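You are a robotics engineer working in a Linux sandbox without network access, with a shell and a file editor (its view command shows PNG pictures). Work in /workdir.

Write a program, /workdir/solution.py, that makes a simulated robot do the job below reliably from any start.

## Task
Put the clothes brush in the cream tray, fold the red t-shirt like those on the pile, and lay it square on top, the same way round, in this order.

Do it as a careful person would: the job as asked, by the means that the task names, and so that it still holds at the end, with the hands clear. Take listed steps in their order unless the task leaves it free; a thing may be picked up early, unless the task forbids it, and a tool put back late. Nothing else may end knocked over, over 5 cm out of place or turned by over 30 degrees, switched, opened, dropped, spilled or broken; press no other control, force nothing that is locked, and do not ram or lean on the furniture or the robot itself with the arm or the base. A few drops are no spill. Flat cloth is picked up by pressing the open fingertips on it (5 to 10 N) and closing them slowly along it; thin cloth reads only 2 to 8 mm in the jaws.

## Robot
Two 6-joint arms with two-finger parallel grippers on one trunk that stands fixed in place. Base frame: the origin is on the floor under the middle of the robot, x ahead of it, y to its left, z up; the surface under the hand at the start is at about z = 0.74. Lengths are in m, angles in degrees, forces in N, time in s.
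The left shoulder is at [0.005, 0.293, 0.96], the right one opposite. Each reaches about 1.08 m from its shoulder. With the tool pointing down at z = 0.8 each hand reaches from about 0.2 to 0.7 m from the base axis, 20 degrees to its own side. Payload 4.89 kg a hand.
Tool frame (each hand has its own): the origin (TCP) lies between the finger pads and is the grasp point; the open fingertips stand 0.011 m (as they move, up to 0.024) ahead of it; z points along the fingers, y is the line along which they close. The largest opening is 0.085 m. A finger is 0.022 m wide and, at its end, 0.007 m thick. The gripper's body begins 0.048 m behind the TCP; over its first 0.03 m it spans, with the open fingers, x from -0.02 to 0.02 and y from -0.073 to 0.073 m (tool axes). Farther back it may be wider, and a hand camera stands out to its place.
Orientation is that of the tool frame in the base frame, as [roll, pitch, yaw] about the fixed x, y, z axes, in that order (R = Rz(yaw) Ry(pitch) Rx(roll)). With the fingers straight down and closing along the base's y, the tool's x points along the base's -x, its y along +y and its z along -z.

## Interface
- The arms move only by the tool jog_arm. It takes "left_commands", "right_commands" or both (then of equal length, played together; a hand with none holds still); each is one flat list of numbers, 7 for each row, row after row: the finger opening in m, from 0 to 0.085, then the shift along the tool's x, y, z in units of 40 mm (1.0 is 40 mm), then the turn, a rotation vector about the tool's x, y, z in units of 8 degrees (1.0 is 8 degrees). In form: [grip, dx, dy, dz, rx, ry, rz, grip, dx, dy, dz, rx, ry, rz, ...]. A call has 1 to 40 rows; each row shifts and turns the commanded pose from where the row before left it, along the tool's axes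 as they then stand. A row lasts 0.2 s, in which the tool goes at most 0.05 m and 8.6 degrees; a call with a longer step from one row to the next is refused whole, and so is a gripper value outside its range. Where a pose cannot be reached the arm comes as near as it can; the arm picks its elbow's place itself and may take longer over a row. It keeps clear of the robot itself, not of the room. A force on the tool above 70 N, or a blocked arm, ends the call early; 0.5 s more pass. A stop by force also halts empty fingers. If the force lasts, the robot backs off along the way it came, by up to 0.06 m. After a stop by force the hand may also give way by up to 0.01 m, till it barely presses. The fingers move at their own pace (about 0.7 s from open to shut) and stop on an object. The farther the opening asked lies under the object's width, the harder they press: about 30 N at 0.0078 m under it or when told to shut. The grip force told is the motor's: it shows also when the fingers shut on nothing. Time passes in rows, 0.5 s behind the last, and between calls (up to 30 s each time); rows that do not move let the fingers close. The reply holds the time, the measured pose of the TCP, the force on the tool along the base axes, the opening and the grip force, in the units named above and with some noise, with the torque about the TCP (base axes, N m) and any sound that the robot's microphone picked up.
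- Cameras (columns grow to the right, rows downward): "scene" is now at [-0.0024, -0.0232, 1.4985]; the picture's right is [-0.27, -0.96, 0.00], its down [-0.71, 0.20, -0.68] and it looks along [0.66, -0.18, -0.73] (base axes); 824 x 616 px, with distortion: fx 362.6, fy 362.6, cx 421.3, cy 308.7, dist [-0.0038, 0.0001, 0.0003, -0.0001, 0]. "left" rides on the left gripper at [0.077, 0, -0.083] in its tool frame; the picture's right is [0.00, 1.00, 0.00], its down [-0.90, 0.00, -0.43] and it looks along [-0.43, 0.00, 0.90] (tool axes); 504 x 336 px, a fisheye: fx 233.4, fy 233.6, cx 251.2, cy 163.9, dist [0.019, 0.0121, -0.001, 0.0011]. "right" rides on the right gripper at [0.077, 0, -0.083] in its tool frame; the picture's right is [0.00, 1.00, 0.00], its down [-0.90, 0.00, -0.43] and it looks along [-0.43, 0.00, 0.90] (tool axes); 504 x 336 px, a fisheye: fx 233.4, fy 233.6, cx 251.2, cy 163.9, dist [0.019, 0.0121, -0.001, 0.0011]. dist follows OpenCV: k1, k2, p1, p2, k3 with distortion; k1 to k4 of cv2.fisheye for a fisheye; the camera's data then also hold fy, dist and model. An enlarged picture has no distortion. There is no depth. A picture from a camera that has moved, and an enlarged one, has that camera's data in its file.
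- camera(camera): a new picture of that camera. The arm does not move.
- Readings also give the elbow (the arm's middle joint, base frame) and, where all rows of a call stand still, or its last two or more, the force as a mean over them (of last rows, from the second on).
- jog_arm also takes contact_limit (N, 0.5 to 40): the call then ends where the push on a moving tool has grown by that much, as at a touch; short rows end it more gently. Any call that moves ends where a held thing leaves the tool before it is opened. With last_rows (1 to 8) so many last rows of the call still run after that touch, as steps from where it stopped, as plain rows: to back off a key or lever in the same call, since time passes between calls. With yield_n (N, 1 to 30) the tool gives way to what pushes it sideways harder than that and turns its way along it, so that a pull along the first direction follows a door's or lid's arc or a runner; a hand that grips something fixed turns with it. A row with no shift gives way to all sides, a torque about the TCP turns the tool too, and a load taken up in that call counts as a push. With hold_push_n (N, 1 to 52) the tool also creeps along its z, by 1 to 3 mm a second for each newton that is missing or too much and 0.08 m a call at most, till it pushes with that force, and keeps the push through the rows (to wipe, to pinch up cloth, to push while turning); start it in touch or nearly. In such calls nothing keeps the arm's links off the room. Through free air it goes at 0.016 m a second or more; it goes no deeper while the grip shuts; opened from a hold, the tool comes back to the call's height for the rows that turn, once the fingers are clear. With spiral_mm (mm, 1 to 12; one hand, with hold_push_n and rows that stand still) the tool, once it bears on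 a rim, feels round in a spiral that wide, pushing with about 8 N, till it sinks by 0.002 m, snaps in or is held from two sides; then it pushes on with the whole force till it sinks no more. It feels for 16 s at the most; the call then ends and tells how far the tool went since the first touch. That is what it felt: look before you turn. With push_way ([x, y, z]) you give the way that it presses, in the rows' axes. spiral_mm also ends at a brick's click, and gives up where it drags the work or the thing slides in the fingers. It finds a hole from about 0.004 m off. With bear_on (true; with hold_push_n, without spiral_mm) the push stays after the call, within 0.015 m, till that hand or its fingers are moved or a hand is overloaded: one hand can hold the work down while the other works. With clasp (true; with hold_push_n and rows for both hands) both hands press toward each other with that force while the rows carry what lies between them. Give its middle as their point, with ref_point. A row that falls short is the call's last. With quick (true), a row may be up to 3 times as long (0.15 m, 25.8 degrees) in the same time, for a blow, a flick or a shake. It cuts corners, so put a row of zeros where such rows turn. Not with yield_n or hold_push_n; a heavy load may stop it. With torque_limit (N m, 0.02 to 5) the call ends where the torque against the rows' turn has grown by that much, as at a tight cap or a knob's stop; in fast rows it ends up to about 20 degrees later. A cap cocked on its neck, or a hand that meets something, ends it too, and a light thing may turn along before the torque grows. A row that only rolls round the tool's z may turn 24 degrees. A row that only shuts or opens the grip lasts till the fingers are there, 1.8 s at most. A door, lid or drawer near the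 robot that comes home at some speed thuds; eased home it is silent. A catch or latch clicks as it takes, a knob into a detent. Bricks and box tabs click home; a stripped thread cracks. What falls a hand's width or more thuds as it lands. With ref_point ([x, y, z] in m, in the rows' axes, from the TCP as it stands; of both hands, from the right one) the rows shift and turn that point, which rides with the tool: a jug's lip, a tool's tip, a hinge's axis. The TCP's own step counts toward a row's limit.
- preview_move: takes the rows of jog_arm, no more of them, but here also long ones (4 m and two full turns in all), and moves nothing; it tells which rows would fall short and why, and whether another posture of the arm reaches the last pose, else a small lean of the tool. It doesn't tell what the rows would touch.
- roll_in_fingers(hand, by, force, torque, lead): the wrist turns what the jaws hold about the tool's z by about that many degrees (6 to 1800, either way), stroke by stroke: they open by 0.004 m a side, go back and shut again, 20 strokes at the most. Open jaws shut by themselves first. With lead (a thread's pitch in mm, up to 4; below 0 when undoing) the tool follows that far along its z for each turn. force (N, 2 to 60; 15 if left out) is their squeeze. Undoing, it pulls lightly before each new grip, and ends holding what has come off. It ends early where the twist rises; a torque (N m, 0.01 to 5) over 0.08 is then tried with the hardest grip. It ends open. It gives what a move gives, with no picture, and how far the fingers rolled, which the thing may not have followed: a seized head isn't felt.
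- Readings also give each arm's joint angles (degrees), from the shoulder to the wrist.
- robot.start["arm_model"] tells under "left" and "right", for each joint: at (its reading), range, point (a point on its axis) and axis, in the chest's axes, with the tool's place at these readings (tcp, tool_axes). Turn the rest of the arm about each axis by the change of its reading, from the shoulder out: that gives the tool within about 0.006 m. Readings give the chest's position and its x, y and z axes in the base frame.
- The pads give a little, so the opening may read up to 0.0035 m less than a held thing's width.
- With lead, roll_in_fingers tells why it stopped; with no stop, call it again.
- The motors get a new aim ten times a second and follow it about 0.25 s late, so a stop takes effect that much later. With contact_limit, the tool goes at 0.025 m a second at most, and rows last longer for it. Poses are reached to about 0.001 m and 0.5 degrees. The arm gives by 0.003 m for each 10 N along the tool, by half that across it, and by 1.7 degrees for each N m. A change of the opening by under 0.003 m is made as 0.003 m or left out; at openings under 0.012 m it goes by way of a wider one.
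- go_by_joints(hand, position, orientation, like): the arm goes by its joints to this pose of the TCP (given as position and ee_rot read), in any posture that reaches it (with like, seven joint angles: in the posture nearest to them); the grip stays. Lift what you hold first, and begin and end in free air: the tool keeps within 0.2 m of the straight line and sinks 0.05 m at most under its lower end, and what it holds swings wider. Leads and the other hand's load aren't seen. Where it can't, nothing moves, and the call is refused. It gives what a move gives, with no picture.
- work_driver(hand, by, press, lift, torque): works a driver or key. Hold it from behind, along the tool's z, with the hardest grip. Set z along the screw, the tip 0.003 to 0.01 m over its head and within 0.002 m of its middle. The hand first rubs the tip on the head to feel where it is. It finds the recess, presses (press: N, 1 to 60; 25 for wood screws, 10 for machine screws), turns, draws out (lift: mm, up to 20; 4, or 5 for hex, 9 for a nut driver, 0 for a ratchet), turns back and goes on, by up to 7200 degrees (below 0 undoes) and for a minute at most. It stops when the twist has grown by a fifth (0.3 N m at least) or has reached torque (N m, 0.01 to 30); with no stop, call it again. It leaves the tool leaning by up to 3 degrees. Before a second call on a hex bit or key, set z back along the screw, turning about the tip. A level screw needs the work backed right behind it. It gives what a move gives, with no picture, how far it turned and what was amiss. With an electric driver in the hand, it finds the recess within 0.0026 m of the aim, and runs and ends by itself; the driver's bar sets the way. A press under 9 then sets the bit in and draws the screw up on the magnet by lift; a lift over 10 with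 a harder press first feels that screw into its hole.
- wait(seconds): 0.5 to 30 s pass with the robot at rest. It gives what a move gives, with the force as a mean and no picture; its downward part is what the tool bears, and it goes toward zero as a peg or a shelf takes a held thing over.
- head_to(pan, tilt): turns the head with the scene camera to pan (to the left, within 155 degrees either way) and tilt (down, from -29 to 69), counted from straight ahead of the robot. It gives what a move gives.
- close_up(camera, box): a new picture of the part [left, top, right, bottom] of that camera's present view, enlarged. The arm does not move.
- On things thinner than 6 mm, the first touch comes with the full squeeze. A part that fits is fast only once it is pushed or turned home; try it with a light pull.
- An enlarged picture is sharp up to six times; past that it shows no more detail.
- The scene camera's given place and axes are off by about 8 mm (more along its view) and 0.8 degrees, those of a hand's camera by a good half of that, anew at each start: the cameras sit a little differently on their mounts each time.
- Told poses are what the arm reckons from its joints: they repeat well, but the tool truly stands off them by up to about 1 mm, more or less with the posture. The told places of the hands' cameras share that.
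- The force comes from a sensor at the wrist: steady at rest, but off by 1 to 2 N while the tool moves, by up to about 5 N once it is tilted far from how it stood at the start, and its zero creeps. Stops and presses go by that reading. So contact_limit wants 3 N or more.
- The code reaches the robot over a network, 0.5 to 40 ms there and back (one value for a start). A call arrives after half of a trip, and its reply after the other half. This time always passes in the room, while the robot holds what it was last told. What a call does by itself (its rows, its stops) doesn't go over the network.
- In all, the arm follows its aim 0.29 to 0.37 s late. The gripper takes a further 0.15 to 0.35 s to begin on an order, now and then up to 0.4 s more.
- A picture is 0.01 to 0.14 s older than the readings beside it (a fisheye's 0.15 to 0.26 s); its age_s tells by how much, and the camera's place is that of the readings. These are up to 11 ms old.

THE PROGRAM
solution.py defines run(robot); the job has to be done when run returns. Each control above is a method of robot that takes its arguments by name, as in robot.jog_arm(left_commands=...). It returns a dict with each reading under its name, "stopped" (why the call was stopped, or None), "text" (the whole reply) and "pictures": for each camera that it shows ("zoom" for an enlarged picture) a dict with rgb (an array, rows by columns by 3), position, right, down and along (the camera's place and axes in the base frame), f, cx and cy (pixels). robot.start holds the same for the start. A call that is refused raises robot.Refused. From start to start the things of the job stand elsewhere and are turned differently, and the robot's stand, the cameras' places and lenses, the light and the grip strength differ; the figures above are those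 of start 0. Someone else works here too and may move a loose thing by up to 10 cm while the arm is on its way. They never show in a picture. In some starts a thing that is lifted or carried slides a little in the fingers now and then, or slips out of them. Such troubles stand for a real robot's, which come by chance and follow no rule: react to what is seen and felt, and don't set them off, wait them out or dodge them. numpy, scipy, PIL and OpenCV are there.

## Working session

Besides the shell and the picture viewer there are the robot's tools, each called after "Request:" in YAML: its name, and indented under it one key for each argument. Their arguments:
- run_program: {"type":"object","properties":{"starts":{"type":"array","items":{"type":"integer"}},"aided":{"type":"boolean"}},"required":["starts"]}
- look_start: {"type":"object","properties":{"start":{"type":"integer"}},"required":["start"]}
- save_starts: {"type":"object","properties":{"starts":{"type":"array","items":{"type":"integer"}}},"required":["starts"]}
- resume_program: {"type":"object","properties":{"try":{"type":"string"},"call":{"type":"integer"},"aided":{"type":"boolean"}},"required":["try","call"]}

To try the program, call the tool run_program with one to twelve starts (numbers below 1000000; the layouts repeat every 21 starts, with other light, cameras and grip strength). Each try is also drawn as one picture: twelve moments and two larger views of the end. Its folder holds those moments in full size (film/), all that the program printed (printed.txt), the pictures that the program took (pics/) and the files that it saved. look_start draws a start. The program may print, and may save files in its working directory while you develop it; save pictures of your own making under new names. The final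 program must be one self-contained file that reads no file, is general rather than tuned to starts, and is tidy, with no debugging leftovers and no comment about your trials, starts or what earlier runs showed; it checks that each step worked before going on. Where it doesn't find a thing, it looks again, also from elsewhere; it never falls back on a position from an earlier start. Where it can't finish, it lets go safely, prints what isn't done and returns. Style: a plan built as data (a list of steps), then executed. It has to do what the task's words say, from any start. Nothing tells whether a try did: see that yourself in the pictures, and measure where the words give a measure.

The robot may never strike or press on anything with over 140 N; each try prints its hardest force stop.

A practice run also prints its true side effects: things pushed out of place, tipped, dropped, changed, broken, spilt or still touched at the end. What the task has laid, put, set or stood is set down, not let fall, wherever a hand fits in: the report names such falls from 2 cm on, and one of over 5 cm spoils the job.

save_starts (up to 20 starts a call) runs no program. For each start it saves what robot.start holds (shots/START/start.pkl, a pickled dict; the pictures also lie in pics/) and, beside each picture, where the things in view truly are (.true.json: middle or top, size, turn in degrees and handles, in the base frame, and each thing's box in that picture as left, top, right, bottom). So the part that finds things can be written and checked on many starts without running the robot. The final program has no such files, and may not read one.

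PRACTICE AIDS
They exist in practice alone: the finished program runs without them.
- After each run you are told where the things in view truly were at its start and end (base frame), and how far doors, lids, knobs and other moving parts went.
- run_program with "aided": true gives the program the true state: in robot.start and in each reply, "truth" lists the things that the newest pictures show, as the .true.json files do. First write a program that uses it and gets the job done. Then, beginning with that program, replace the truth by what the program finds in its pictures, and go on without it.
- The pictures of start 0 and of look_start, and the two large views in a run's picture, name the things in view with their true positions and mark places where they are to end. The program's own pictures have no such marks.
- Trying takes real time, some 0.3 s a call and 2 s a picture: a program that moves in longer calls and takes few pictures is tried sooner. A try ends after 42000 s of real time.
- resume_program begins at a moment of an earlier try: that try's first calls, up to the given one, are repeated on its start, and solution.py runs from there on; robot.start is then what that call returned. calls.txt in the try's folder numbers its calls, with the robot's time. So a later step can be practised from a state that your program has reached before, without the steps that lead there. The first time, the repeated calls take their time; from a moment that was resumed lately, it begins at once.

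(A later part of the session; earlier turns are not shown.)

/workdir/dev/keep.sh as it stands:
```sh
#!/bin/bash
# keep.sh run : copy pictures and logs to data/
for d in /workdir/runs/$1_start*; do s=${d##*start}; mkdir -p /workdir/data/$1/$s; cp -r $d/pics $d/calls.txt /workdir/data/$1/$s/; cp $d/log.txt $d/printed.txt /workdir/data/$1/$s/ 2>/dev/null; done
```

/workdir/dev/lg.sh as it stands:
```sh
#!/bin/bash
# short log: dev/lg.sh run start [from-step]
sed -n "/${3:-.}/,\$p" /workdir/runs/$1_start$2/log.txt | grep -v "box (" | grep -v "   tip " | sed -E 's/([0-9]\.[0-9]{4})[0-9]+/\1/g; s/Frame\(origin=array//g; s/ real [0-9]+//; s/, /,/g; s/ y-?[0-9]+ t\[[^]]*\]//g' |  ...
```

```bash
cd /workdir && sh dev/keep.sh 039; for s in 85 87 97 101 105 99 100 82; do echo "-- $s"; grep "^SH\|^hang\|Could\|   fit\|STOPPED" data/039/$s/log.txt | sed -E 's/ t [0-9].*//; s/(shift \S+).*/\1/; s/\[ +/[/g; s/ +/ /g; s/SH1 //; s/ 0\.00[0-9]+$//; s/0\././g; s/ \[/[/g' | cut -c1-140 | awk '/^hang|^ fit/{printf " %s",$0; next}{printf "\n%s",$0}'; echo; done
```

```text
-- 85

r 0[33 23 38 49 40] A[34 23 39 50 42] C[34 23 39 51 42] B[34 23 39 51 42] hang .504
l 0[52 72 66 3 33] B[52 74 67 3 33] A[52 74 66 3 33] C[52 74 67 3 34] hang .752
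SH2 0 .736[29 3 46 1 34] E[34 3 48 2 35] D[35 3 49 2 35] T .737[30 2 47 1 34]  fit .022 shift -.054
r 0[64 42 11 62 35] B[66 41 11 63 35] C[66 41 10 63 35] A[66 41 10 63 35] hang .656
l 0[51 74 65 2 32] C[51 74 66 2 32] A[52 74 65 2 32] B[52 75 66 2 32] hang .748
SH2 0 .742[27 2 47 3 32] E[33 2 50 3 33] D[33 2 50 3 32] T .741[28 1 48 3 32]  fit .020 shift -.047
-- 87

r 0[34 21 37 51 41] B[36 21 38 52 42] A[36 21 38 53 43] C[36 21 38 52 43] hang .460
l 0[61 66 40 22 3] B[62 68 40 23 3] A[62 68 41 23 3] C[62 68 41 23 3] hang .676
r 0[37 3 56 72 67] A[38 3 56 73 68] C[38 3 56 73 68] B[38 3 56 73 68] hang .748
SH2 0 .711[29 3 49 1 33] E[33 4 52 2 34] D[34 4 53 2 34] T .699[30 3 51 1 34]  fit .013 shift -.031
r 0[7 25 28 57 41] B[8 28 29 58 42] C[8 28 29 58 42] A[9 27 29 59 41] hang .596
l 0[53 76 67 2 34] A[53 77 68 2 34] B[54 77 68 2 34] C[54 77 68 1 34] hang .756
r 0[41 2 48 71 62] A[41 2 48 72 63] B[41 2 48 72 63] C[41 2 48 72 63] hang .724
SH2 0 .706[34 3 45 2 33] E[37 4 47 3 34] D[37 4 47 3 34] T .698[34 3 45 2 33]  fit .024 shift -.043
-- 97

r 0[34 23 38 49 39] A[35 23 38 50 41] C[35 23 39 50 41] B[35 23 39 50 42] hang .492
l 0[52 73 66 2 34] C[52 75 67 2 34] B[53 76 67 3 34] A[53 76 67 2 34] hang .764
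SH2 0 .741[30 4 48 1 35] E[36 4 51 2 36] D[36 4 51 2 36] T .753[30 4 48 2 35]  fit .017 shift -.042
r 0[64 43 11 63 36] B[67 42 11 65 36] A[67 43 11 65 36] C[67 43 11 65 36] hang .664
l 0[50 74 63 2 30] A[51 74 63 2 30] C[51 74 64 2 30] B[51 75 64 2 30] hang .732
r 0[36 1 -1 69 36] A[38 2 -1 70 37] C[38 2 -1 70 37] B[38 1 -1 70 36] hang .724
l 0[46 66 64 1 32] A[47 69 64 1 32] C[47 70 65 1 33] B[47 71 65 1 33] hang .696
SH2 0 .680[32 3 46 3 33] E[36 3 49 3 35] D[35 3 49 3 36] T .680[32 3 47 3 35]  fit .035 shift -.062
-- 101

r 0[34 21 37 50 40] A[36 22 38 51 42] C[36 22 38 51 42] B[36 22 38 51 42] hang .508
l 0[54 75 68 2 34] B[54 76 69 2 35] C[54 76 69 2 35] A[54 77 69 2 35] hang .764
r 0[38 1 47 69 60] A[38 1 48 70 60] C[39 1 48 71 61] B[39 1 49 71 62] hang .700
l 0[53 75 67 2 34] C[53 76 67 2 34] B[52 76 68 2 35] A[53 76 68 2 35] hang .776
SH2 0 .755[30 1 47 2 34] D[35 1 50 2 35] E[35 2 50 2 35] T .764[30 1 47 2 34]  fit .017 shift -.058
r 0[18 20 32 59 46] A[18 20 32 60 46] C[18 21 32 61 46] B[18 21 33 61 46] hang .588
l 0[57 74 54 10 18] B[59 76 55 10 19] C[60 76 56 11 19] A[60 76 56 10 19] hang .768
SH2 0 .752[33 3 40 11 17] E[37 2 44 11 19] D[37 2 44 10 19] T .747[34 3 40 11 18]  fit .020 shift -.070
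-- 105

STOPPED 39.6 stopped in row 4 (right hand): the held thing left the tool; the commanded pose is now the measured one['stopped in row 4 (righ
r 0[35 19 38 53 45] A[36 19 38 55 47] C[36 19 39 55 47] B[37 19 39 55 47] hang .552
l 0[49 69 64 0 31] B[49 71 65 0 32] C[49 72 65 0 32] A[49 71 65 0 32] hang .720
r 0[46 1 58 79 73] B[46 1 58 80 73] A[47 1 58 80 73] C[47 1 58 80 73] hang .810
SH2 0 .785[30 0 47 3 34] E[36 1 50 3 35] D[36 1 50 3 35] T .787[30 0 48 2 34]  fit .016 shift -.043
r 0[16 23 29 58 42] C[16 23 30 59 43] A[16 22 30 60 43] B[15 23 30 60 43] hang .608
l 0[53 72 53 2 16] A[53 72 53 1 16] C[53 72 54 1 16] B[53 73 54 2 16] hang .704
r 0[31 4 52 68 64] A[31 4 52 68 65] C[31 4 52 68 65] B[32 4 53 69 65] hang .680
l 0[62 73 48 20 11] A[63 74 48 20 10] C[63 74 48 20 10] B[63 74 48 21 10] hang .724
SH2 0 .710[37 2 33 24 11] D[40 2 40 24 13] E[40 2 39 24 12] T .717[37 2 34 24 11]  fit .029 shift -.073
-- 99

r 0[35 21 38 51 41] A[36 22 38 52 44] C[36 22 39 52 44] B[37 22 39 52 44] hang .512
l 0[53 75 68 3 34] B[54 77 69 3 35] C[54 77 69 3 35] A[54 76 68 3 35] hang .796
SH2 0 .739[29 1 46 2 34] D[35 2 50 3 36] E[36 2 50 3 36] T .734[32 1 47 2 34]  fit .019 shift -.056
r 0[13 22 28 55 39] C[14 23 28 56 40] B[15 27 29 57 40] A[15 27 29 57 40] hang .544
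l 0[50 74 66 2 34] C[51 74 67 2 34] B[50 75 67 2 34] A[50 75 68 2 34] hang .764
SH2 0 .694[31 4 46 2 32] E[36 4 49 2 34] D[36 4 49 2 34] T .689[32 4 47 2 32]  fit .032 shift -.053
-- 100

r 0[34 22 36 49 39] B[35 23 36 50 41] A[34 23 37 50 42] C[35 23 38 50 43] hang .436
l 0[52 72 65 2 32] B[52 74 67 2 33] C[52 74 67 2 33] A[52 75 67 2 33] hang .768
SH2 0 .713[32 3 48 1 35] E[36 3 50 2 35] D[36 3 50 2 35] T .721[33 3 48 1 35]  fit .018 shift -.038
r 0[18 20 32 58 46] A[19 19 32 60 46] B[19 22 33 61 46] C[19 21 33 61 46] hang .628
l 0[49 74 65 2 32] C[50 74 66 2 32] B[50 75 67 2 32] A[51 75 67 2 32] hang .744
SH2 0 .685[35 5 20 1 6] E[38 5 43 2 32] D[38 5 43 2 31] T .657[37 5 43 2 31]  fit .031 shift -.079
-- 82

r 0[33 21 38 50 40] A[34 22 39 52 42] C[34 22 39 52 42] B[34 21 39 52 43] hang .516
l 0[63 73 49 17 12] C[63 73 49 17 12] B[63 74 49 18 12] A[63 74 49 20 11] hang .740
SH2 0 .730[38 3 37 22 14] D[41 3 41 23 15] E[42 3 42 23 15] T .729[38 3 37 23 14]  fit .022 shift -.070
r 0[10 32 66 53 61] B[11 33 67 54 63] C[11 32 68 54 63] A[11 32 67 54 63] hang .664
l 0[67 53 5 39 1] B[67 54 5 39 2] C[68 54 5 40 2] A[68 54 5 40 2] hang .684
r 0[4 26 65 52 65] B[4 26 66 52 65] A[4 26 66 52 66] C[4 26 66 52 66] hang .684
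l 0[76 53 1 67 34] B[76 53 1 68 34] A[77 53 1 68 34] C[76 54 1 68 34] hang .764
SH2 0 .741[1 28 1 47 34] E[2 33 2 50 35] D[2 33 2 50 35] T .751[2 28 1 47 34]  fit .015 shift -.054
```

```bash
cd /workdir
W=200 sh dev/lg.sh 039 97 "push" | head -8; for s in 112 133; do W=250 sh dev/lg.sh 038 $s "== open_out" | grep -B3 -A2 "STOPPED\|fingers do not\|too near the tray" | grep -v "truth\|^--\|Could\|loose" | cut -c1-230; echo; done
```

```text
push right -0.104 -0.001 0.0 5.0 cost 28
   box [0.377 0.291] contrast 0.79 ([ 0.66 ,-0.533]),yaw=-28.5)
   print 2306 [ 0.664 -0.494] [0.032 0.048] -55.7
   print 507 [ 0.629 -0.557] [0.01  0.018] -18.3
PILES []
== open_out 31.1
grab 0.11 area 0.054 0.0045 39.5
   site 5 ([ 0.638,-0.055]),yaw=-60.5)
taut 0.514 T 1.8 170.7
sleeve hold t 170.7 | l [0.289,-0.362,1.385] F[0.4,-2.4,-0.7] o0.0026 g10.0 | r [0.423,-0.858,1.384] F[-0.3,1.1,-1.0] o0.0036 g26.8
STOPPED 172.9 stopped in row 6 (left hand): the arm was blocked (arm near the other arm); the commanded pose is now the measured one ['right hand out of reach,approached as far as the arm can: row 6 (row 6: the arm would meet the 
failed t 172.9 | l [0.299,-0.365,1.375] F[-0.5,-3.0,-1.2] o0.0026 g10.6 | r [0.422,-0.864,1.378] F[-0.6,2.0,-0.8] o0.0036 g26.6
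   lifted {'right': (0.0,21.6)}
pinch {'right': (6,0,'z -0.0192',0.9,0.0,19.8)} 232.4
   lifted {'right': (0.0,20.1)}
failed t 233.3 | l [0.75,-0.093,1.331] F[0.3,-0.6,-1.1] o0.0023 g9.4 | r [0.536,-0.104,0.77] F[0.6,-0.4,-0.9] o0.0 g20.1
pinch {'right': (85,0,'z 0.0000',7.6,0.005,27.0)} 424.5
   lifted {'right': (0.005,26.6)}
   site 118 ([ 0.394,-0.649]),yaw=10)
STOPPED 430.1 None ['left hand out of reach,approached as far as the arm can: row 16 (row 16: the arm would meet the other arm; short by 0.025 m and 4.0 degrees)']
failed t 430.1 | l [0.314,-0.359,1.273] F[0.6,-0.9,-0.5] o0.0036 g27.2 | r [0.393,-0.933,1.28] F[0.0,0.1,-1.3] o0.005 g26.8

sleeves {'left': (array([ 0.828,-0.23 ]),-123.7143),'right': (array([ 0.548,-0.587]),-8.2262)}
== lay_flat 310.0
   site 452 ([ 0.45,-0.6 ]),yaw=15)
failed t 310.0 | l [0.718,0.04,1.02] F[0.2,0.0,-0.6] o0.0395 g0.0 | r [0.439,-0.2,1.139] F[-0.1,-0.5,0.1] o0.0405 g0.0
taut 0.511 T 3.6 416.4
sleeve hold t 416.4 | l [0.285,-0.359,1.385] F[-0.6,-2.0,-3.3] o0.0032 g22.6 | r [0.416,-0.854,1.385] F[-3.4,4.7,-0.1] o0.0035 g22.7
STOPPED 418.8 stopped in row 7 (left hand): the arm was blocked (arm near the other arm); the commanded pose is now the measured one ['left hand out of reach,approached as far as the arm can: row 7 (row 7: the arm would meet the o
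failed t 418.8 | l [0.296,-0.361,1.371] F[-1.9,-0.8,-1.4] o0.0032 g22.9 | r [0.415,-0.86,1.378] F[-3.0,3.3,-0.3] o0.0035 g23.3
STOPPED 423.8 None ['right hand out of reach,approached as far as the arm can: row 1 (row 1: the arm would meet the other arm; short by 0.005 m and 0.0 degrees)']
== open_out 423.8
   site 164 ([ 0.54 ,-0.339]),yaw=48.5)
   lifted {'right': (0.0,18.1)}
pinch {'right': (34,0,'z -0.0181',1.0,0.0,18.2)} 476.1
   lifted {'right': (0.0,18.7)}
failed t 476.9 | l [0.73,-0.108,1.235] F[1.1,-0.5,-4.4] o0.0027 g22.7 | r [0.459,-0.172,0.772] F[-0.2,-0.4,-0.1] o0.0 g18.7
   print 1194 [ 0.229 -0.833] [0.025 0.039] -42.4
PILES []
push right 0.067 -0.002 0.0 25.0 cost 7
STOPPED 508.7 stopped in row 3 (right hand): the held thing left the tool; the commanded pose is now the measured one ['stopped in row 3 (right hand): the held thing left the tool; the commanded pose is now the measured one']
   box [0.377 0.291] contrast 0.79 ([ 0.291,-0.804]),yaw=-45.0)
   print 1224 [ 0.276 -0.783] [0.025 0.039] -40.8
```

View /workdir/runs/039_start97/film.png

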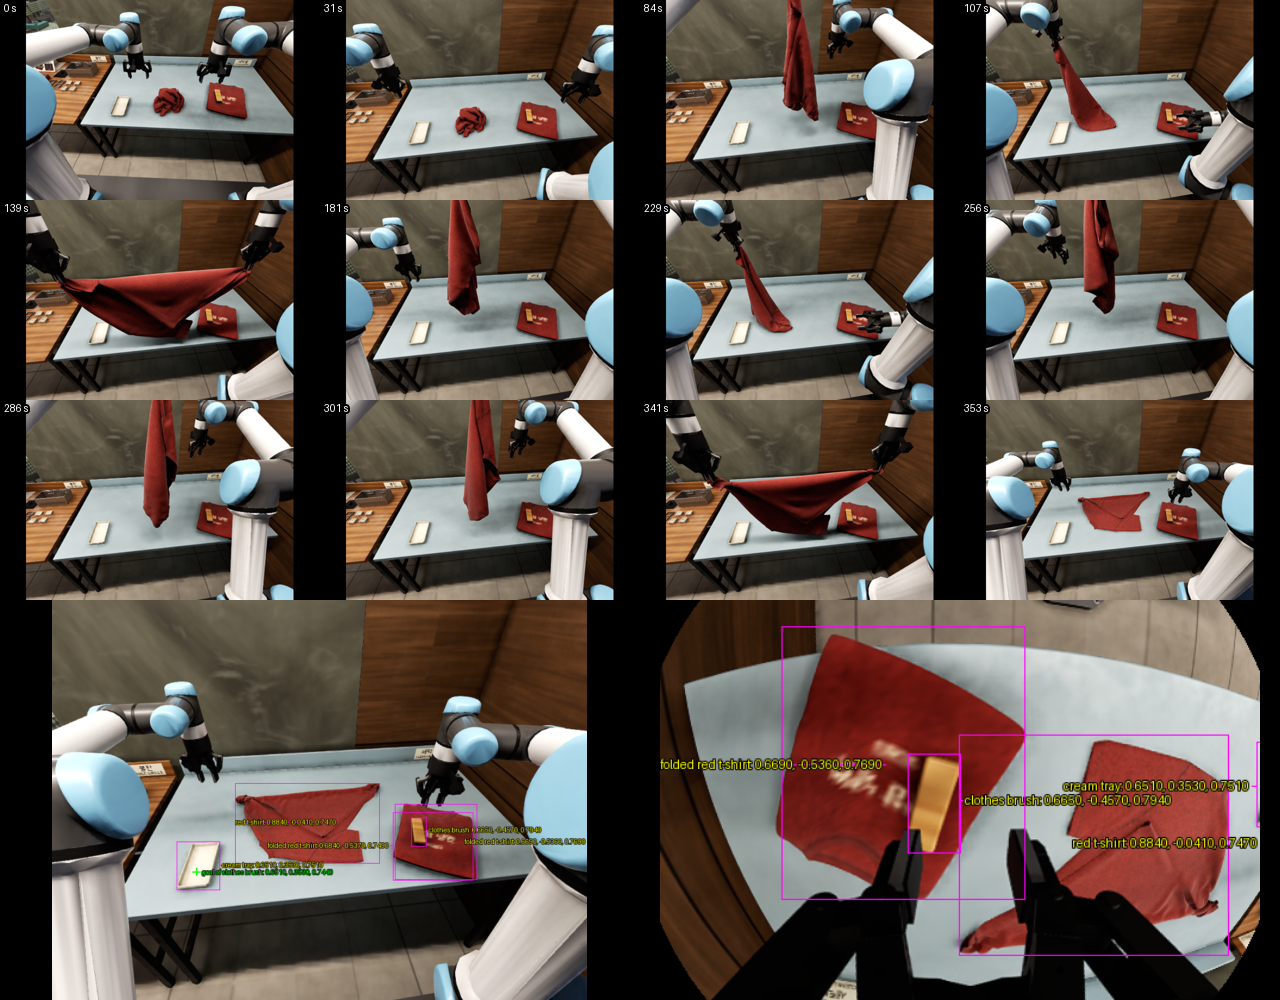

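```bash
cd /workdir && wc -l src/*.py && cat src/s0_base.py src/s1_cloth.py
```

```text
  401 src/s0_base.py
  129 src/s1_cloth.py
  182 src/s2_camera.py
  144 src/s3_find.py
  109 src/s4_shirt.py
  337 src/s5_job.py
  309 src/s6_fold.py
   59 src/s7_plan.py
 1670 total
"""Put the clothes brush in the tray, fold the red t-shirt and lay it square on the pile.

Lengths are in metres and angles in degrees; places are in the robot's base frame.
"""
from collections import Counter
from contextlib import suppress
from functools import cached_property
from itertools import cycle
from typing import Callable, NamedTuple

import cv2
import numpy as np
from scipy import ndimage
from scipy.optimize import least_squares
from scipy.spatial.transform import Rotation
from scipy.stats import siegelslopes

HANDS = ("left", "right")
OTHER = {"left": "right", "right": "left"}
SIDE = {"left": 1.0, "right": -1.0}
ARM_BASE = {h: np.array([0.06, 0.42 * SIDE[h], 0.96]) for h in HANDS}
REACH = 1.065
MAST, MAST_RADIUS = np.array([-0.12, 0.0]), 0.09
TABLE_Z = 0.74
UP = np.array([0.0, 0.0, 1.0])

# Sizes: length, width, height.
TABLE = (0.8, 1.5)
TRAY = (0.19, 0.10, 0.022)
BRUSH = (0.13, 0.042, 0.03)
PILE = (0.372, 0.286, 0.039)

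# The flat t-shirt as (from the hem, to the side): hem corner, armpit, cuff ends, shoulder, collar tip, back of the neck.
HALF_SHIRT = np.array([(0, 0.243), (0.43, 0.243), (0.415, 0.285), (0.543, 0.366), (0.648, 0.205), (0.693, 0.075), (0.675, 0)])
SHIRT = np.vstack([HALF_SHIRT, HALF_SHIRT[-2::-1] * [1, -1]])
SLEEVE_SPOTS = np.array([(0.595, 0.25), (0.595, -0.25)])

# The angle of the main axis of the lettering on the chest.
PRINT_SLANT = 2.7


class Setback(Exception):
    """A step did not work out; the message says what was seen or felt."""


# ---------------------------------------------------------------- plane geometry

def unit(angle):
    a = np.radians(angle)
    return np.stack([np.cos(a), np.sin(a)], -1)


def angle_of(v):
    v = np.asarray(v)
    return np.degrees(np.arctan2(v[..., 1], v[..., 0]))


def wrap(angle, period=360.0):
    return (angle + period / 2) % period - period / 2


def norm(v):
    return np.linalg.norm(v, axis=-1)


def above(xy, height):
    """The points at this height over the table."""
    xy = np.asarray(xy, float)[..., :2]
    return np.concatenate([xy, (TABLE_Z + height + 0 * xy[..., 0])[..., None]], -1)


def subdivided(corners, step):
    """Points along the sides of a polygon."""
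    sides = zip(corners, np.roll(corners, -1, 0))
    return np.vstack([np.linspace(a, b, 1 + int(norm(b - a) / step), endpoint=False) for a, b in sides])


class Frame(NamedTuple):
    """A place and a heading on the table; its own coordinates are (ahead, left)."""
    origin: np.ndarray
    yaw: float

    @property
    def ahead(self):
        return unit(self.yaw)

    @property
    def left(self):
        return unit(self.yaw + 90)

    def world(self, local):
        return self.origin + np.asarray(local, float) @ np.stack([self.ahead, self.left])

    def local(self, points):
        return (np.asarray(points, float)[..., :2] - self.origin) @ np.stack([self.ahead, self.left], 1)

    def at(self, ahead, left, height=0.0):
        return above(self.world([ahead, left]), height)

    def moved(self, ahead, left, turn=0.0):
        return Frame(self.world([ahead, left]), self.yaw + turn)

    def box(self, size, margin=0.0):
        return self.world((np.asarray(size[:2]) / 2 + margin) * [[1, 1], [1, -1], [-1, -1], [-1, 1]])

    def beyond(self, points, size):
        """How far the points lie outside a box of this size; below zero inside it."""
        excess = abs(self.local(points)) - np.asarray(size[:2]) / 2
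        return norm(np.maximum(excess, 0)) + np.minimum(excess.max(-1), 0)


# ---------------------------------------------------------------- the arms

class Pose(NamedTuple):
    """A hand's aim. What is None stays as it is.

    yaw is the heading of the slit between the fingers, tilt the level vector
    (in degrees) by which the fingertips lean out of the vertical.
    """
    pos: np.ndarray = None
    yaw: float = None
    tilt: np.ndarray = None
    grip: float = None

    def after(self, before):
        return Pose(*(b if a is None else np.asarray(a, float) for a, b in zip(self, before)))

    def towards(self, goal, share):
        return Pose(*(a + share * (b - a) for a, b in zip(self[:3], goal[:3])), goal.grip)

    def steps_to(self, goal, step, turn):
        angle = (abs(goal.yaw - self.yaw) ** 1.5 + norm(goal.tilt - self.tilt) ** 1.5) ** (2 / 3)
        return int(max(norm(goal.pos - self.pos) / step, angle / turn, 1) + 0.999999)

    def shifted(self, by):
        return self._replace(pos=self.pos + by)

    def raised_to(self, height):
        return self.shifted(max(TABLE_Z + height - self.pos[2], 0.002) * UP)

    @property
    def rotation(self):
        return tool_rotation(self.yaw, self.tilt)

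    @property
    def along(self):
        return self.rotation.apply(UP)


UPRIGHT = np.zeros(2)
LINKS = [(0.062, 7), (0.066, 3), (0.048, 9), (0.048, 4), (0.048, 3), (0.045, 5), (0.027, 4), (0.018, 3), (0.022, 2)]
BALL_RADII = np.concatenate([np.full(count, radius) for radius, count in LINKS])
FINGER_BALLS = slice(-9, -2)
TILTS = np.array([(a, b) for a in range(-80, 81, 8) for b in range(-80, 81, 8) if np.hypot(a, b) <= 80], float)


def tool_rotation(yaw, tilt):
    tilt = np.radians(tilt)
    lean = np.stack([tilt[..., 1], -tilt[..., 0], 0 * tilt[..., 0]], -1)
    turn = np.radians(yaw)[..., None] * UP
    return Rotation.from_rotvec(lean) * Rotation.from_rotvec(turn) * Rotation.from_rotvec([0, np.pi, 0])


def finger_reach(opening):
    """How far the fingertips stand ahead of the TCP."""
    return np.interp(opening, [0, 0.015, 0.03, 0.045, 0.06, 0.085], [0.0236, 0.0239, 0.0234, 0.0213, 0.0185, 0.0106])


def bearing(hand, point):
    return angle_of(np.asarray(point)[..., :2] - ARM_BASE[hand][:2])


def shortfall(hand, point):
    """The level step by which a point lies beyond the hand's reach."""
    way = point - ARM_BASE[hand]
    return max(norm(way[:2]) - np.sqrt(REACH ** 2 - way[2] ** 2), 0) * np.append(unit(angle_of(way)), 0)


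def arm_posture(hand, pos, yaw, tilt):
    """For each yaw and tilt: a cost of the strain on the joints, and the middles of balls that cover the arm."""
    x, y, z = np.moveaxis(tool_rotation(yaw, tilt).as_matrix(), 2, 0)
    base = ARM_BASE[hand] + 0 * z
    wrist3 = pos - 0.242 * z
    radius = np.maximum(norm((wrist3 - base)[:, :2]), 0.14)
    heading = bearing(hand, wrist3) + SIDE[hand] * np.degrees(np.arcsin(0.134 / radius))
    out = np.pad(unit(heading), ((0, 0), (0, 1)))
    aside = SIDE[hand] * np.cross(UP, out)
    link = SIDE[hand] * np.cross(z, aside)
    bend = norm(link)
    link /= np.maximum(bend, 1e-6)[:, None]
    wrist2 = wrist3 - 0.1 * link
    wrist1 = wrist2 + 0.134 * aside
    span = norm(wrist1 - base)
    lift = np.arctan2((wrist1 - base)[:, 2], ((wrist1 - base) * out).sum(1))
    lift += np.arccos(np.clip((span ** 2 + 0.425 ** 2 - 0.392 ** 2) / (2 * 0.425 * span), -1, 1))
    elbow = base + 0.425 * (np.cos(lift)[:, None] * out + np.sin(lift)[:, None] * UP)
    roll = np.degrees(np.arccos(np.clip(-(x * link).sum(1), -1, 1)))
    excess = [(span - 0.76, 600), (span - 0.805, 5e4), (0.33 - span, 600), (0.22 - span, 5e4), (0.25 - radius, 5e3),
              (0.5 - bend, 2e3), (roll - 160, 50), (abs(yaw - heading) - 160, 50), (-SIDE[hand] * bearing(hand, wrist3) - 90, 50)]
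    strain = sum(weight * np.maximum(e, 0) for e, weight in excess)
    ends = [(base - 0.138 * aside, elbow - 0.138 * aside), (elbow - 0.15 * aside, elbow + 0.01 * aside), (elbow, wrist1),
            (wrist1 + 0.01 * aside, wrist2), (wrist2 - 0.025 * link, wrist3), (wrist3 - 0.025 * z, pos - 0.09 * z),
            (pos - 0.06 * z - 0.04 * y, pos - 0.06 * z + 0.04 * y), (pos - 0.03 * z, pos + 0.008 * z),
            (pos - 0.095 * z + 0.04 * x, pos - 0.092 * z + 0.082 * x)]
    balls = np.concatenate([np.linspace(a, b, count, axis=1) for (a, b), (_, count) in zip(ends, LINKS)], 1)
    return strain, balls


def balls_at(hand, pose):
    return arm_posture(hand, pose.pos, np.array([pose.yaw]), np.array([pose.tilt]))[1][0]


def arm_gaps(postures, other):
    """The clearance between each of many postures of one arm and one posture of the other."""
    squared = (postures ** 2).sum(2)[..., None] + (other ** 2).sum(1) - 2 * postures @ other.T
    return (np.sqrt(np.maximum(squared, 0)) - BALL_RADII[:, None] - BALL_RADII).min((1, 2))


def clearance(poses):
    return arm_gaps(balls_at("left", poses["left"])[None], balls_at("right", poses["right"]))[0]


class Options(NamedTuple):
    """Poses that a hand could take, and what each of them costs."""
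    pos: np.ndarray
    yaw: np.ndarray
    tilt: np.ndarray
    cost: np.ndarray


def options_near(pose):
    """Poses turned and leant about the fingertips."""
    turns = np.repeat([0.0, -15, 15, -35, 35, -60, 60], len(TILTS))
    leans = np.tile(TILTS, (7, 1))
    cost = 1.5 * abs(turns) + 0.5 * norm(leans) + 0.4 * abs(leans @ unit(pose.yaw))
    turned = Pose(None, pose.yaw + turns, pose.tilt + leans)
    return Options(pose.pos + finger_reach(0) * (pose.along - turned.along), turned.yaw, turned.tilt, cost)


def resting_options(hand, now):
    """Upright poses high over the table and beside the robot."""
    turn, radius, height = (a.ravel() for a in np.meshgrid(np.arange(-30.0, 101, 10), np.arange(0.36, 0.85, 0.08), [0.28, 0.4]))
    pos = above(ARM_BASE[hand][:2] + radius[:, None] * unit(SIDE[hand] * turn), height)
    return Options(pos, SIDE[hand] * turn, np.zeros((len(pos), 2)), 20 * norm(pos - now.pos))


class Arms:
    """Moves both hands along straight legs; the tools lean as far as reach and clearance ask."""

    def __init__(self, robot):
        self.robot = robot
        self.reply = robot.start
        self.walls, self.things = [], {}
        self.holding = set()
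        self.aim = {h: self.measured(h, float(np.clip(self.opening(h), 0, 0.085))) for h in HANDS}
        self.aim = {h: p._replace(grip=0.0) if self.squeeze(h) > 2.5 else p for h, p in self.aim.items()}  # DEV

    def opening(self, hand):
        return self.reply[hand + "_opening"]

    def squeeze(self, hand):
        return self.reply[hand + "_grasp_force"]

    def force(self, hand):
        return np.array(self.reply[hand + "_wrist_force"], float)

    def measured(self, hand, grip=None):
        pos = np.array(self.reply[hand + "_position"], float)
        rotation = Rotation.from_euler("xyz", self.reply[hand + "_ee_rot"], degrees=True)
        z = rotation.apply(UP)
        tilt = np.degrees(np.arctan2(norm(z[:2]), -z[2])) * unit(angle_of(z))
        twist = (tool_rotation(0.0, tilt).inv() * rotation).as_rotvec(degrees=True)[2]
        return Pose(pos, bearing(hand, pos) + wrap(-twist - bearing(hand, pos)), tilt, grip)

    def room_cost(self, balls):
        """Grows as an arm comes near the table top, a thing on it, a wall or the head's mast."""
        floor = balls[..., 2] - BALL_RADII - TABLE_Z
        for size, frame in self.things.items():
            floor -= max(size[2], 0.035) * (frame.beyond(balls, size) < BALL_RADII + 0.01)
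        floor[:, FINGER_BALLS] = 1.0
        cost = 4e3 * np.maximum(0.012 - floor.min(1), 0)
        for distance in [(balls[..., :2] - point) @ inward for point, inward in self.walls] + [norm(balls[..., :2] - MAST) - MAST_RADIUS]:
            gap = (distance - BALL_RADII).min(1)
            cost += 3e3 * np.maximum(0.03 - gap, 0) + 2e5 * np.maximum(-gap, 0)
        return cost

    def choose(self, options, poses):
        """The cheapest of each hand's options. A hand without options stands at its pose, or gives way if it is empty."""
        balls = {h: balls_at(h, poses[h]) for h in HANDS if h not in options}
        short, best = {}, {}
        for hand, o in options.items():
            strain, postures = arm_posture(hand, o.pos, o.yaw, o.tilt)
            cost = o.cost + strain + self.room_cost(postures)
            order = np.argsort(cost)[:500]
            short[hand] = (order, cost[order], postures[order])
            best[hand], balls[hand] = order[0], postures[order[0]]
        if len(self.holding | set(options)) == 2 and arm_gaps(balls["left"][None], balls["right"])[0] < 0.035:
            for weight in (300, 1000, 5000):
                for hand, (order, cost, postures) in short.items():
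                    k = np.argmin(cost + weight * np.maximum(0.035 - arm_gaps(postures, balls[OTHER[hand]]), 0))
                    best[hand], balls[hand] = order[k], postures[k]
        return {h: Pose(o.pos[best[h]], o.yaw[best[h]], o.tilt[best[h]], poses[h].grip) for h, o in options.items()}

    def effort(self, hand, pose):
        strain, balls = arm_posture(hand, pose.pos, np.array([pose.yaw]), np.array([pose.tilt]))
        return (strain + self.room_cost(balls))[0]

    def eased(self, poses, hands, most):
        """The poses, with these hands leant and turned if they take more than this effort or crowd each other."""
        apart = len(self.holding | set(hands)) < 2 or clearance(poses) > 0.025
        if apart and all(self.effort(h, poses[h]) <= most for h in hands):
            return poses
        return {**poses, **self.choose({h: options_near(poses[h]) for h in hands}, poses)}

    def trace(self, legs, step):
        """The poses of both hands, row by row.

        A leg maps hands to poses. It may also give its own "step" (the way in
        one row), and "exact" if the tools are not to lean otherwise than told.
        """
        now, rows = dict(self.aim), []
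        for leg in legs:
            hands = [h for h in HANDS if h in leg]
            goal = {h: leg.get(h, Pose()).after(now[h]) for h in HANDS}
            stations = [goal]
            if not leg.get("exact"):
                goal = self.eased(goal, hands, 5)
                count = max(now[h].steps_to(goal[h], 0.07, 20) for h in hands)
                between = ({h: now[h].towards(goal[h], k / count) for h in HANDS} for k in range(1, count))
                between = [(poses, self.eased(poses, hands, 60)) for poses in between]
                stations = [eased for poses, eased in between if eased is not poses] + [goal]
            for station in stations:
                count = max(now[h].steps_to(station[h], leg.get("step", step), 8.2) for h in hands)
                rows += [{h: now[h].towards(station[h], k / count) for h in HANDS} for k in range(1, count + 1)]
                now = station
        return rows

    def give_way(self, hand, rows):
        """Take this empty hand aside if the other arm needs its room for these rows."""
        way = np.vstack([balls_at(OTHER[hand], row[OTHER[hand]]) for row in [self.aim] + rows[::-2]])

        def gaps(postures):
            return np.min([arm_gaps(postures, balls) for balls in way.reshape(-1, len(BALL_RADII), 3)], 0)

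        if gaps(balls_at(hand, self.aim[hand])[None])[0] < 0.03:
            rest = resting_options(hand, self.aim[hand])
            crowding = 3e3 * np.maximum(0.12 - gaps(arm_posture(hand, *rest[:3])[1]), 0)
            legs = [{hand: self.aim[hand].raised_to(0.2)}, self.choose({hand: rest._replace(cost=rest.cost + crowding)}, self.aim)]
            self.play([hand], self.trace(legs, 0.049))

    def commands(self, rows):
        """The rows as steps of jog_arm; one that turns a tool too far is halved."""
        now, pending, steps = self.aim, list(rows), []
        while pending:
            row = pending[0]
            turns = {h: (now[h].rotation.inv() * row[h].rotation).as_rotvec(degrees=True) for h in HANDS}
            if max(norm(t) for t in turns.values()) > 8.5:
                pending.insert(0, {h: now[h].towards(row[h], 0.5) for h in HANDS})
                continue
            shifts = {h: now[h].rotation.inv().apply(row[h].pos - now[h].pos) for h in HANDS}
            steps.append((row, {h: [float(v) for v in (row[h].grip, *shifts[h] / 0.04, *turns[h] / 8)] for h in HANDS}))
            now = pending.pop(0)
        return steps

    def move(self, *legs, step=0.049, pressing=False, **limits):
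        """Go along the legs and tell whether the hands got there. A pressing hand is meant to lag behind its aim."""
        hands = [h for h in HANDS if any(h in leg for leg in legs)]
        rows = self.trace(legs, step)
        for idle in set(HANDS) - set(hands) - self.holding:
            self.give_way(idle, rows)
            rows = [{**row, idle: self.aim[idle]} for row in rows]
        return self.play(hands, rows, pressing, **limits)

    def play(self, hands, rows, pressing=False, **limits):
        steps = self.commands(rows)
        for first in range(0, len(steps), 40):
            part = steps[first:first + 40]
            self.reply = self.robot.jog_arm(**{h + "_commands": [v for _, c in part for v in c[h]] for h in hands}, **limits)
            self.aim = dict(part[-1][0])
            reached = {h: self.measured(h, self.aim[h].grip) for h in hands}
            cut_short = bool(self.reply["stopped"]) or "out of reach" in self.reply["text"] or any(
                norm(p.pos - self.aim[h].pos) > 0.02 or (p.rotation.inv() * self.aim[h].rotation).magnitude() > 0.07
                for h, p in reached.items())
            if cut_short or not pressing:
                self.aim.update(reached)
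            if cut_short:
                return False
        return True

    def unwind(self, hand):
        """Bring an arm that is stuck in its posture back, by its joints, to where it stood at first."""
        start = self.robot.start
        with suppress(self.robot.Refused):
            self.reply = self.robot.go_by_joints(hand=hand, position=list(start[hand + "_position"]), orientation=list(start[hand + "_ee_rot"]),
                                                 like=list(start[hand + "_joint angles"]))
            self.aim[hand] = self.measured(hand, self.aim[hand].grip)

    def go(self, *legs, **options):
        """A move that has to get through."""
        if not self.move(*legs, **options):
            raise Setback(f"a move was cut short ({self.reply['stopped'] or 'out of reach'})")


# ---------------------------------------------------------------- handling cloth

def touching(pose, xy, height, opening):
    """The pose with its fingertips, open so wide, round this place and the lower one at this height over the table."""
    slopes = abs(pose.rotation.as_matrix()[..., 2, :2])
    foot = above(xy, height) + (0.009 * slopes[..., 0] + opening / 2 * slopes[..., 1])[..., None] * UP
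    return pose._replace(pos=foot - finger_reach(opening)[..., None] * pose.along, grip=opening)


def pinch_options(hand, xy, pleat, firmness):
    """Poses with both fingertips level; firmness is how much the pleat's heading matters."""
    yaw, lean = (a.ravel() for a in np.meshgrid(pleat + np.arange(-360.0, 361, 10), np.arange(-40.0, 41, 10)))
    poses = touching(Pose(None, yaw, lean[:, None] * unit(yaw)), xy, 0.004, 0.0)
    cost = firmness * abs(wrap(yaw - pleat, 180)) + 0.7 * abs(lean) + 0.1 * abs(yaw - bearing(hand, xy))
    return Options(poses.pos, yaw, poses.tilt, cost)


def press_and_shut(arms, spots, thickness, firmness):
    """Press the open fingertips on the cloth and shut them slowly."""
    poses = arms.choose({h: pinch_options(h, *spots[h], firmness) for h in spots}, arms.aim)
    height, opening, loose = {h: thickness - 0.002 for h in spots}, 0.05, list(spots)

    def at(rise, gap, sway=0.0, **more):
        return dict({h: touching(poses[h], spots[h][0] + sway * unit(poses[h].yaw), height[h] + rise, gap * (h in loose)) for h in spots}, **more)

    arms.go(at(0.09, opening), at(0.02, opening, exact=True))
    idle = {h: arms.force(h)[2] for h in spots}
    arms.move(at(0.006, opening, exact=True), at(0, opening, exact=True), pressing=True)
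    for _ in range(8):
        missing = {h: 7.5 - arms.force(h)[2] + idle[h] for h in spots}
        if max(map(abs, missing.values())) < 2.3:
            break
        for hand in spots:
            height[hand] -= np.clip(0.00033 * missing[hand], -0.004, 0.003)
        arms.move(at(0, opening, exact=True), pressing=True)
    # The fingers lock where they first meet resistance, so the pleat gets a moment to settle before they shut.
    gaps = [0.0375, 0.025, 0.015, 0.008, 0.008, 0.008, 0, 0, 0, 0]
    for _ in range(3):
        # A row that sways a little keeps its usual length instead of waiting for the fingers.
        shut = arms.move(*(at(0.00007 * k, gap, 0.0012 * (1 - k % 2), exact=True) for k, gap in enumerate(gaps)), pressing=True)
        loose, gaps = [h for h in loose if not shut or arms.squeeze(h) < 9], [0.012] + gaps[-6:]
        if not loose:
            break
        print("   loose", loose, shut, [(arms.opening(h), arms.squeeze(h)) for h in loose])  # DEV
    print("pinch", {h: (round(poses[h].yaw), round(norm(poses[h].tilt)), "z %.4f" % height[h], round(7.5 - missing[h], 1), arms.opening(h), arms.reply[h + "_grasp_force"]) for h in spots}, arms.reply["time"])  # DEV


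def has_cloth(arms, hand):
    return arms.opening(hand) > 0.0012


def pinch(arms, spots, thickness=0.002, firmness=1.0):
    """Pinch the cloth up a little; again, farther in, where a hand comes up empty.

    spots maps hands to a place and the heading into the cloth there, along which the pleat is to run.
    """
    for _ in range(3):
        press_and_shut(arms, spots, thickness, firmness)
        arms.move(dict({h: arms.aim[h].shifted(0.025 * UP) for h in spots}, exact=True))
        print("   lifted", {h: (arms.opening(h), arms.reply[h + "_grasp_force"]) for h in spots})  # DEV
        arms.holding |= {h for h in spots if has_cloth(arms, h)}
        spots = {h: (xy + 0.008 * unit(heading), heading) for h, (xy, heading) in spots.items() if h not in arms.holding}
        if not spots:
            return
    raise Setback("the fingers do not get hold of the cloth")


def let_go(arms, hands=HANDS, opening=0.03):
    """Open a little and draw the fingers out backwards."""
    back = {h: arms.aim[h].shifted(-0.045 * arms.aim[h].along)._replace(grip=opening) for h in hands}
    arms.move(dict({h: Pose(grip=opening) for h in hands}, exact=True), dict(back, exact=True, step=0.025),
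              {h: back[h].shifted(0.05 * UP) for h in hands})
    arms.holding -= set(hands)


def carry(arms, *legs, **options):
    """A move with cloth in the hands that has to get through and keep the cloth."""
    arrived = arms.move(*legs, **options)
    for hand in arms.holding:
        if not has_cloth(arms, hand):
            raise Setback(f"the {hand} hand has lost the shirt")
    if not arrived:
        raise Setback(f"a move with the shirt was cut short ({arms.reply['stopped'] or 'out of reach'})")


def shake(arms, stroke, rhythm):
    """Shake the cloth in the hands, so that folds which cling fall out."""
    legs = [dict({h: arms.aim[h].shifted(share * stroke) for h in arms.holding}, exact=True) for share in (*rhythm, 0)]
    carry(arms, *legs, step=0.145, quick=True)


class Hold:
    """Cloth between both hands. Its frame lies midway between them, with the left hand on its left."""

    def __init__(self, arms):
        left, right = (arms.aim[h].pos[:2] for h in HANDS)
        self.arms, self.width = arms, norm(left - right)
        self.frame = Frame((left + right) / 2, wrap(angle_of(left - right) - 90))
        self.yaw = {h: arms.aim[h].yaw - self.frame.yaw for h in HANDS}
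        self.tilt = {h: self.frame.local(self.frame.origin + arms.aim[h].tilt) for h in HANDS}

    def straighten_hands(self):
        self.yaw, self.tilt = {h: 0.0 for h in HANDS}, {h: UPRIGHT for h in HANDS}

    def at(self, frame, ahead, height, lean=0.0):
        """The leg that brings the hands level across the frame, or as near as both reach, the fingertips leaning ahead."""
        places = {h: frame.at(ahead, SIDE[h] * self.width / 2, height) for h in HANDS}
        short = sum(shortfall(h, places[h]) for h in HANDS)
        return {h: Pose(places[h] - short, frame.yaw + self.yaw[h], frame.world(self.tilt[h] + [lean, 0]) - frame.origin) for h in HANDS}

    def tension(self):  # DEV
        across = self.arms.aim["left"].pos - self.arms.aim["right"].pos  # DEV
        return (self.arms.force("right") - self.arms.force("left")) @ across / norm(across) / 2  # DEV
  # DEV
    def lay(self, frame, way, step, opening):
        """Go along a way of (ahead, height, lean), slacken the cloth and let it go."""
        legs = [self.at(frame, *stop) for stop in way]
        self.width *= 0.965
        carry(self.arms, *legs, self.at(frame, *way[-1]), step=step)
        let_go(self.arms, opening=opening)

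    def tauten(self, most, force):
        """Draw the hands apart till the cloth between them is taut."""
        arms, across = self.arms, np.append(Hold(self.arms).frame.left, 0)
        arms.move(dict({h: arms.aim[h].shifted(SIDE[h] * (most - self.width) / 2 * across) for h in HANDS}, exact=True), step=0.02, contact_limit=force)
        self.width = Hold(arms).width
        print("taut %.3f" % Hold(arms).width, "T %.1f" % self.tension(), arms.reply["time"])  # DEV
```

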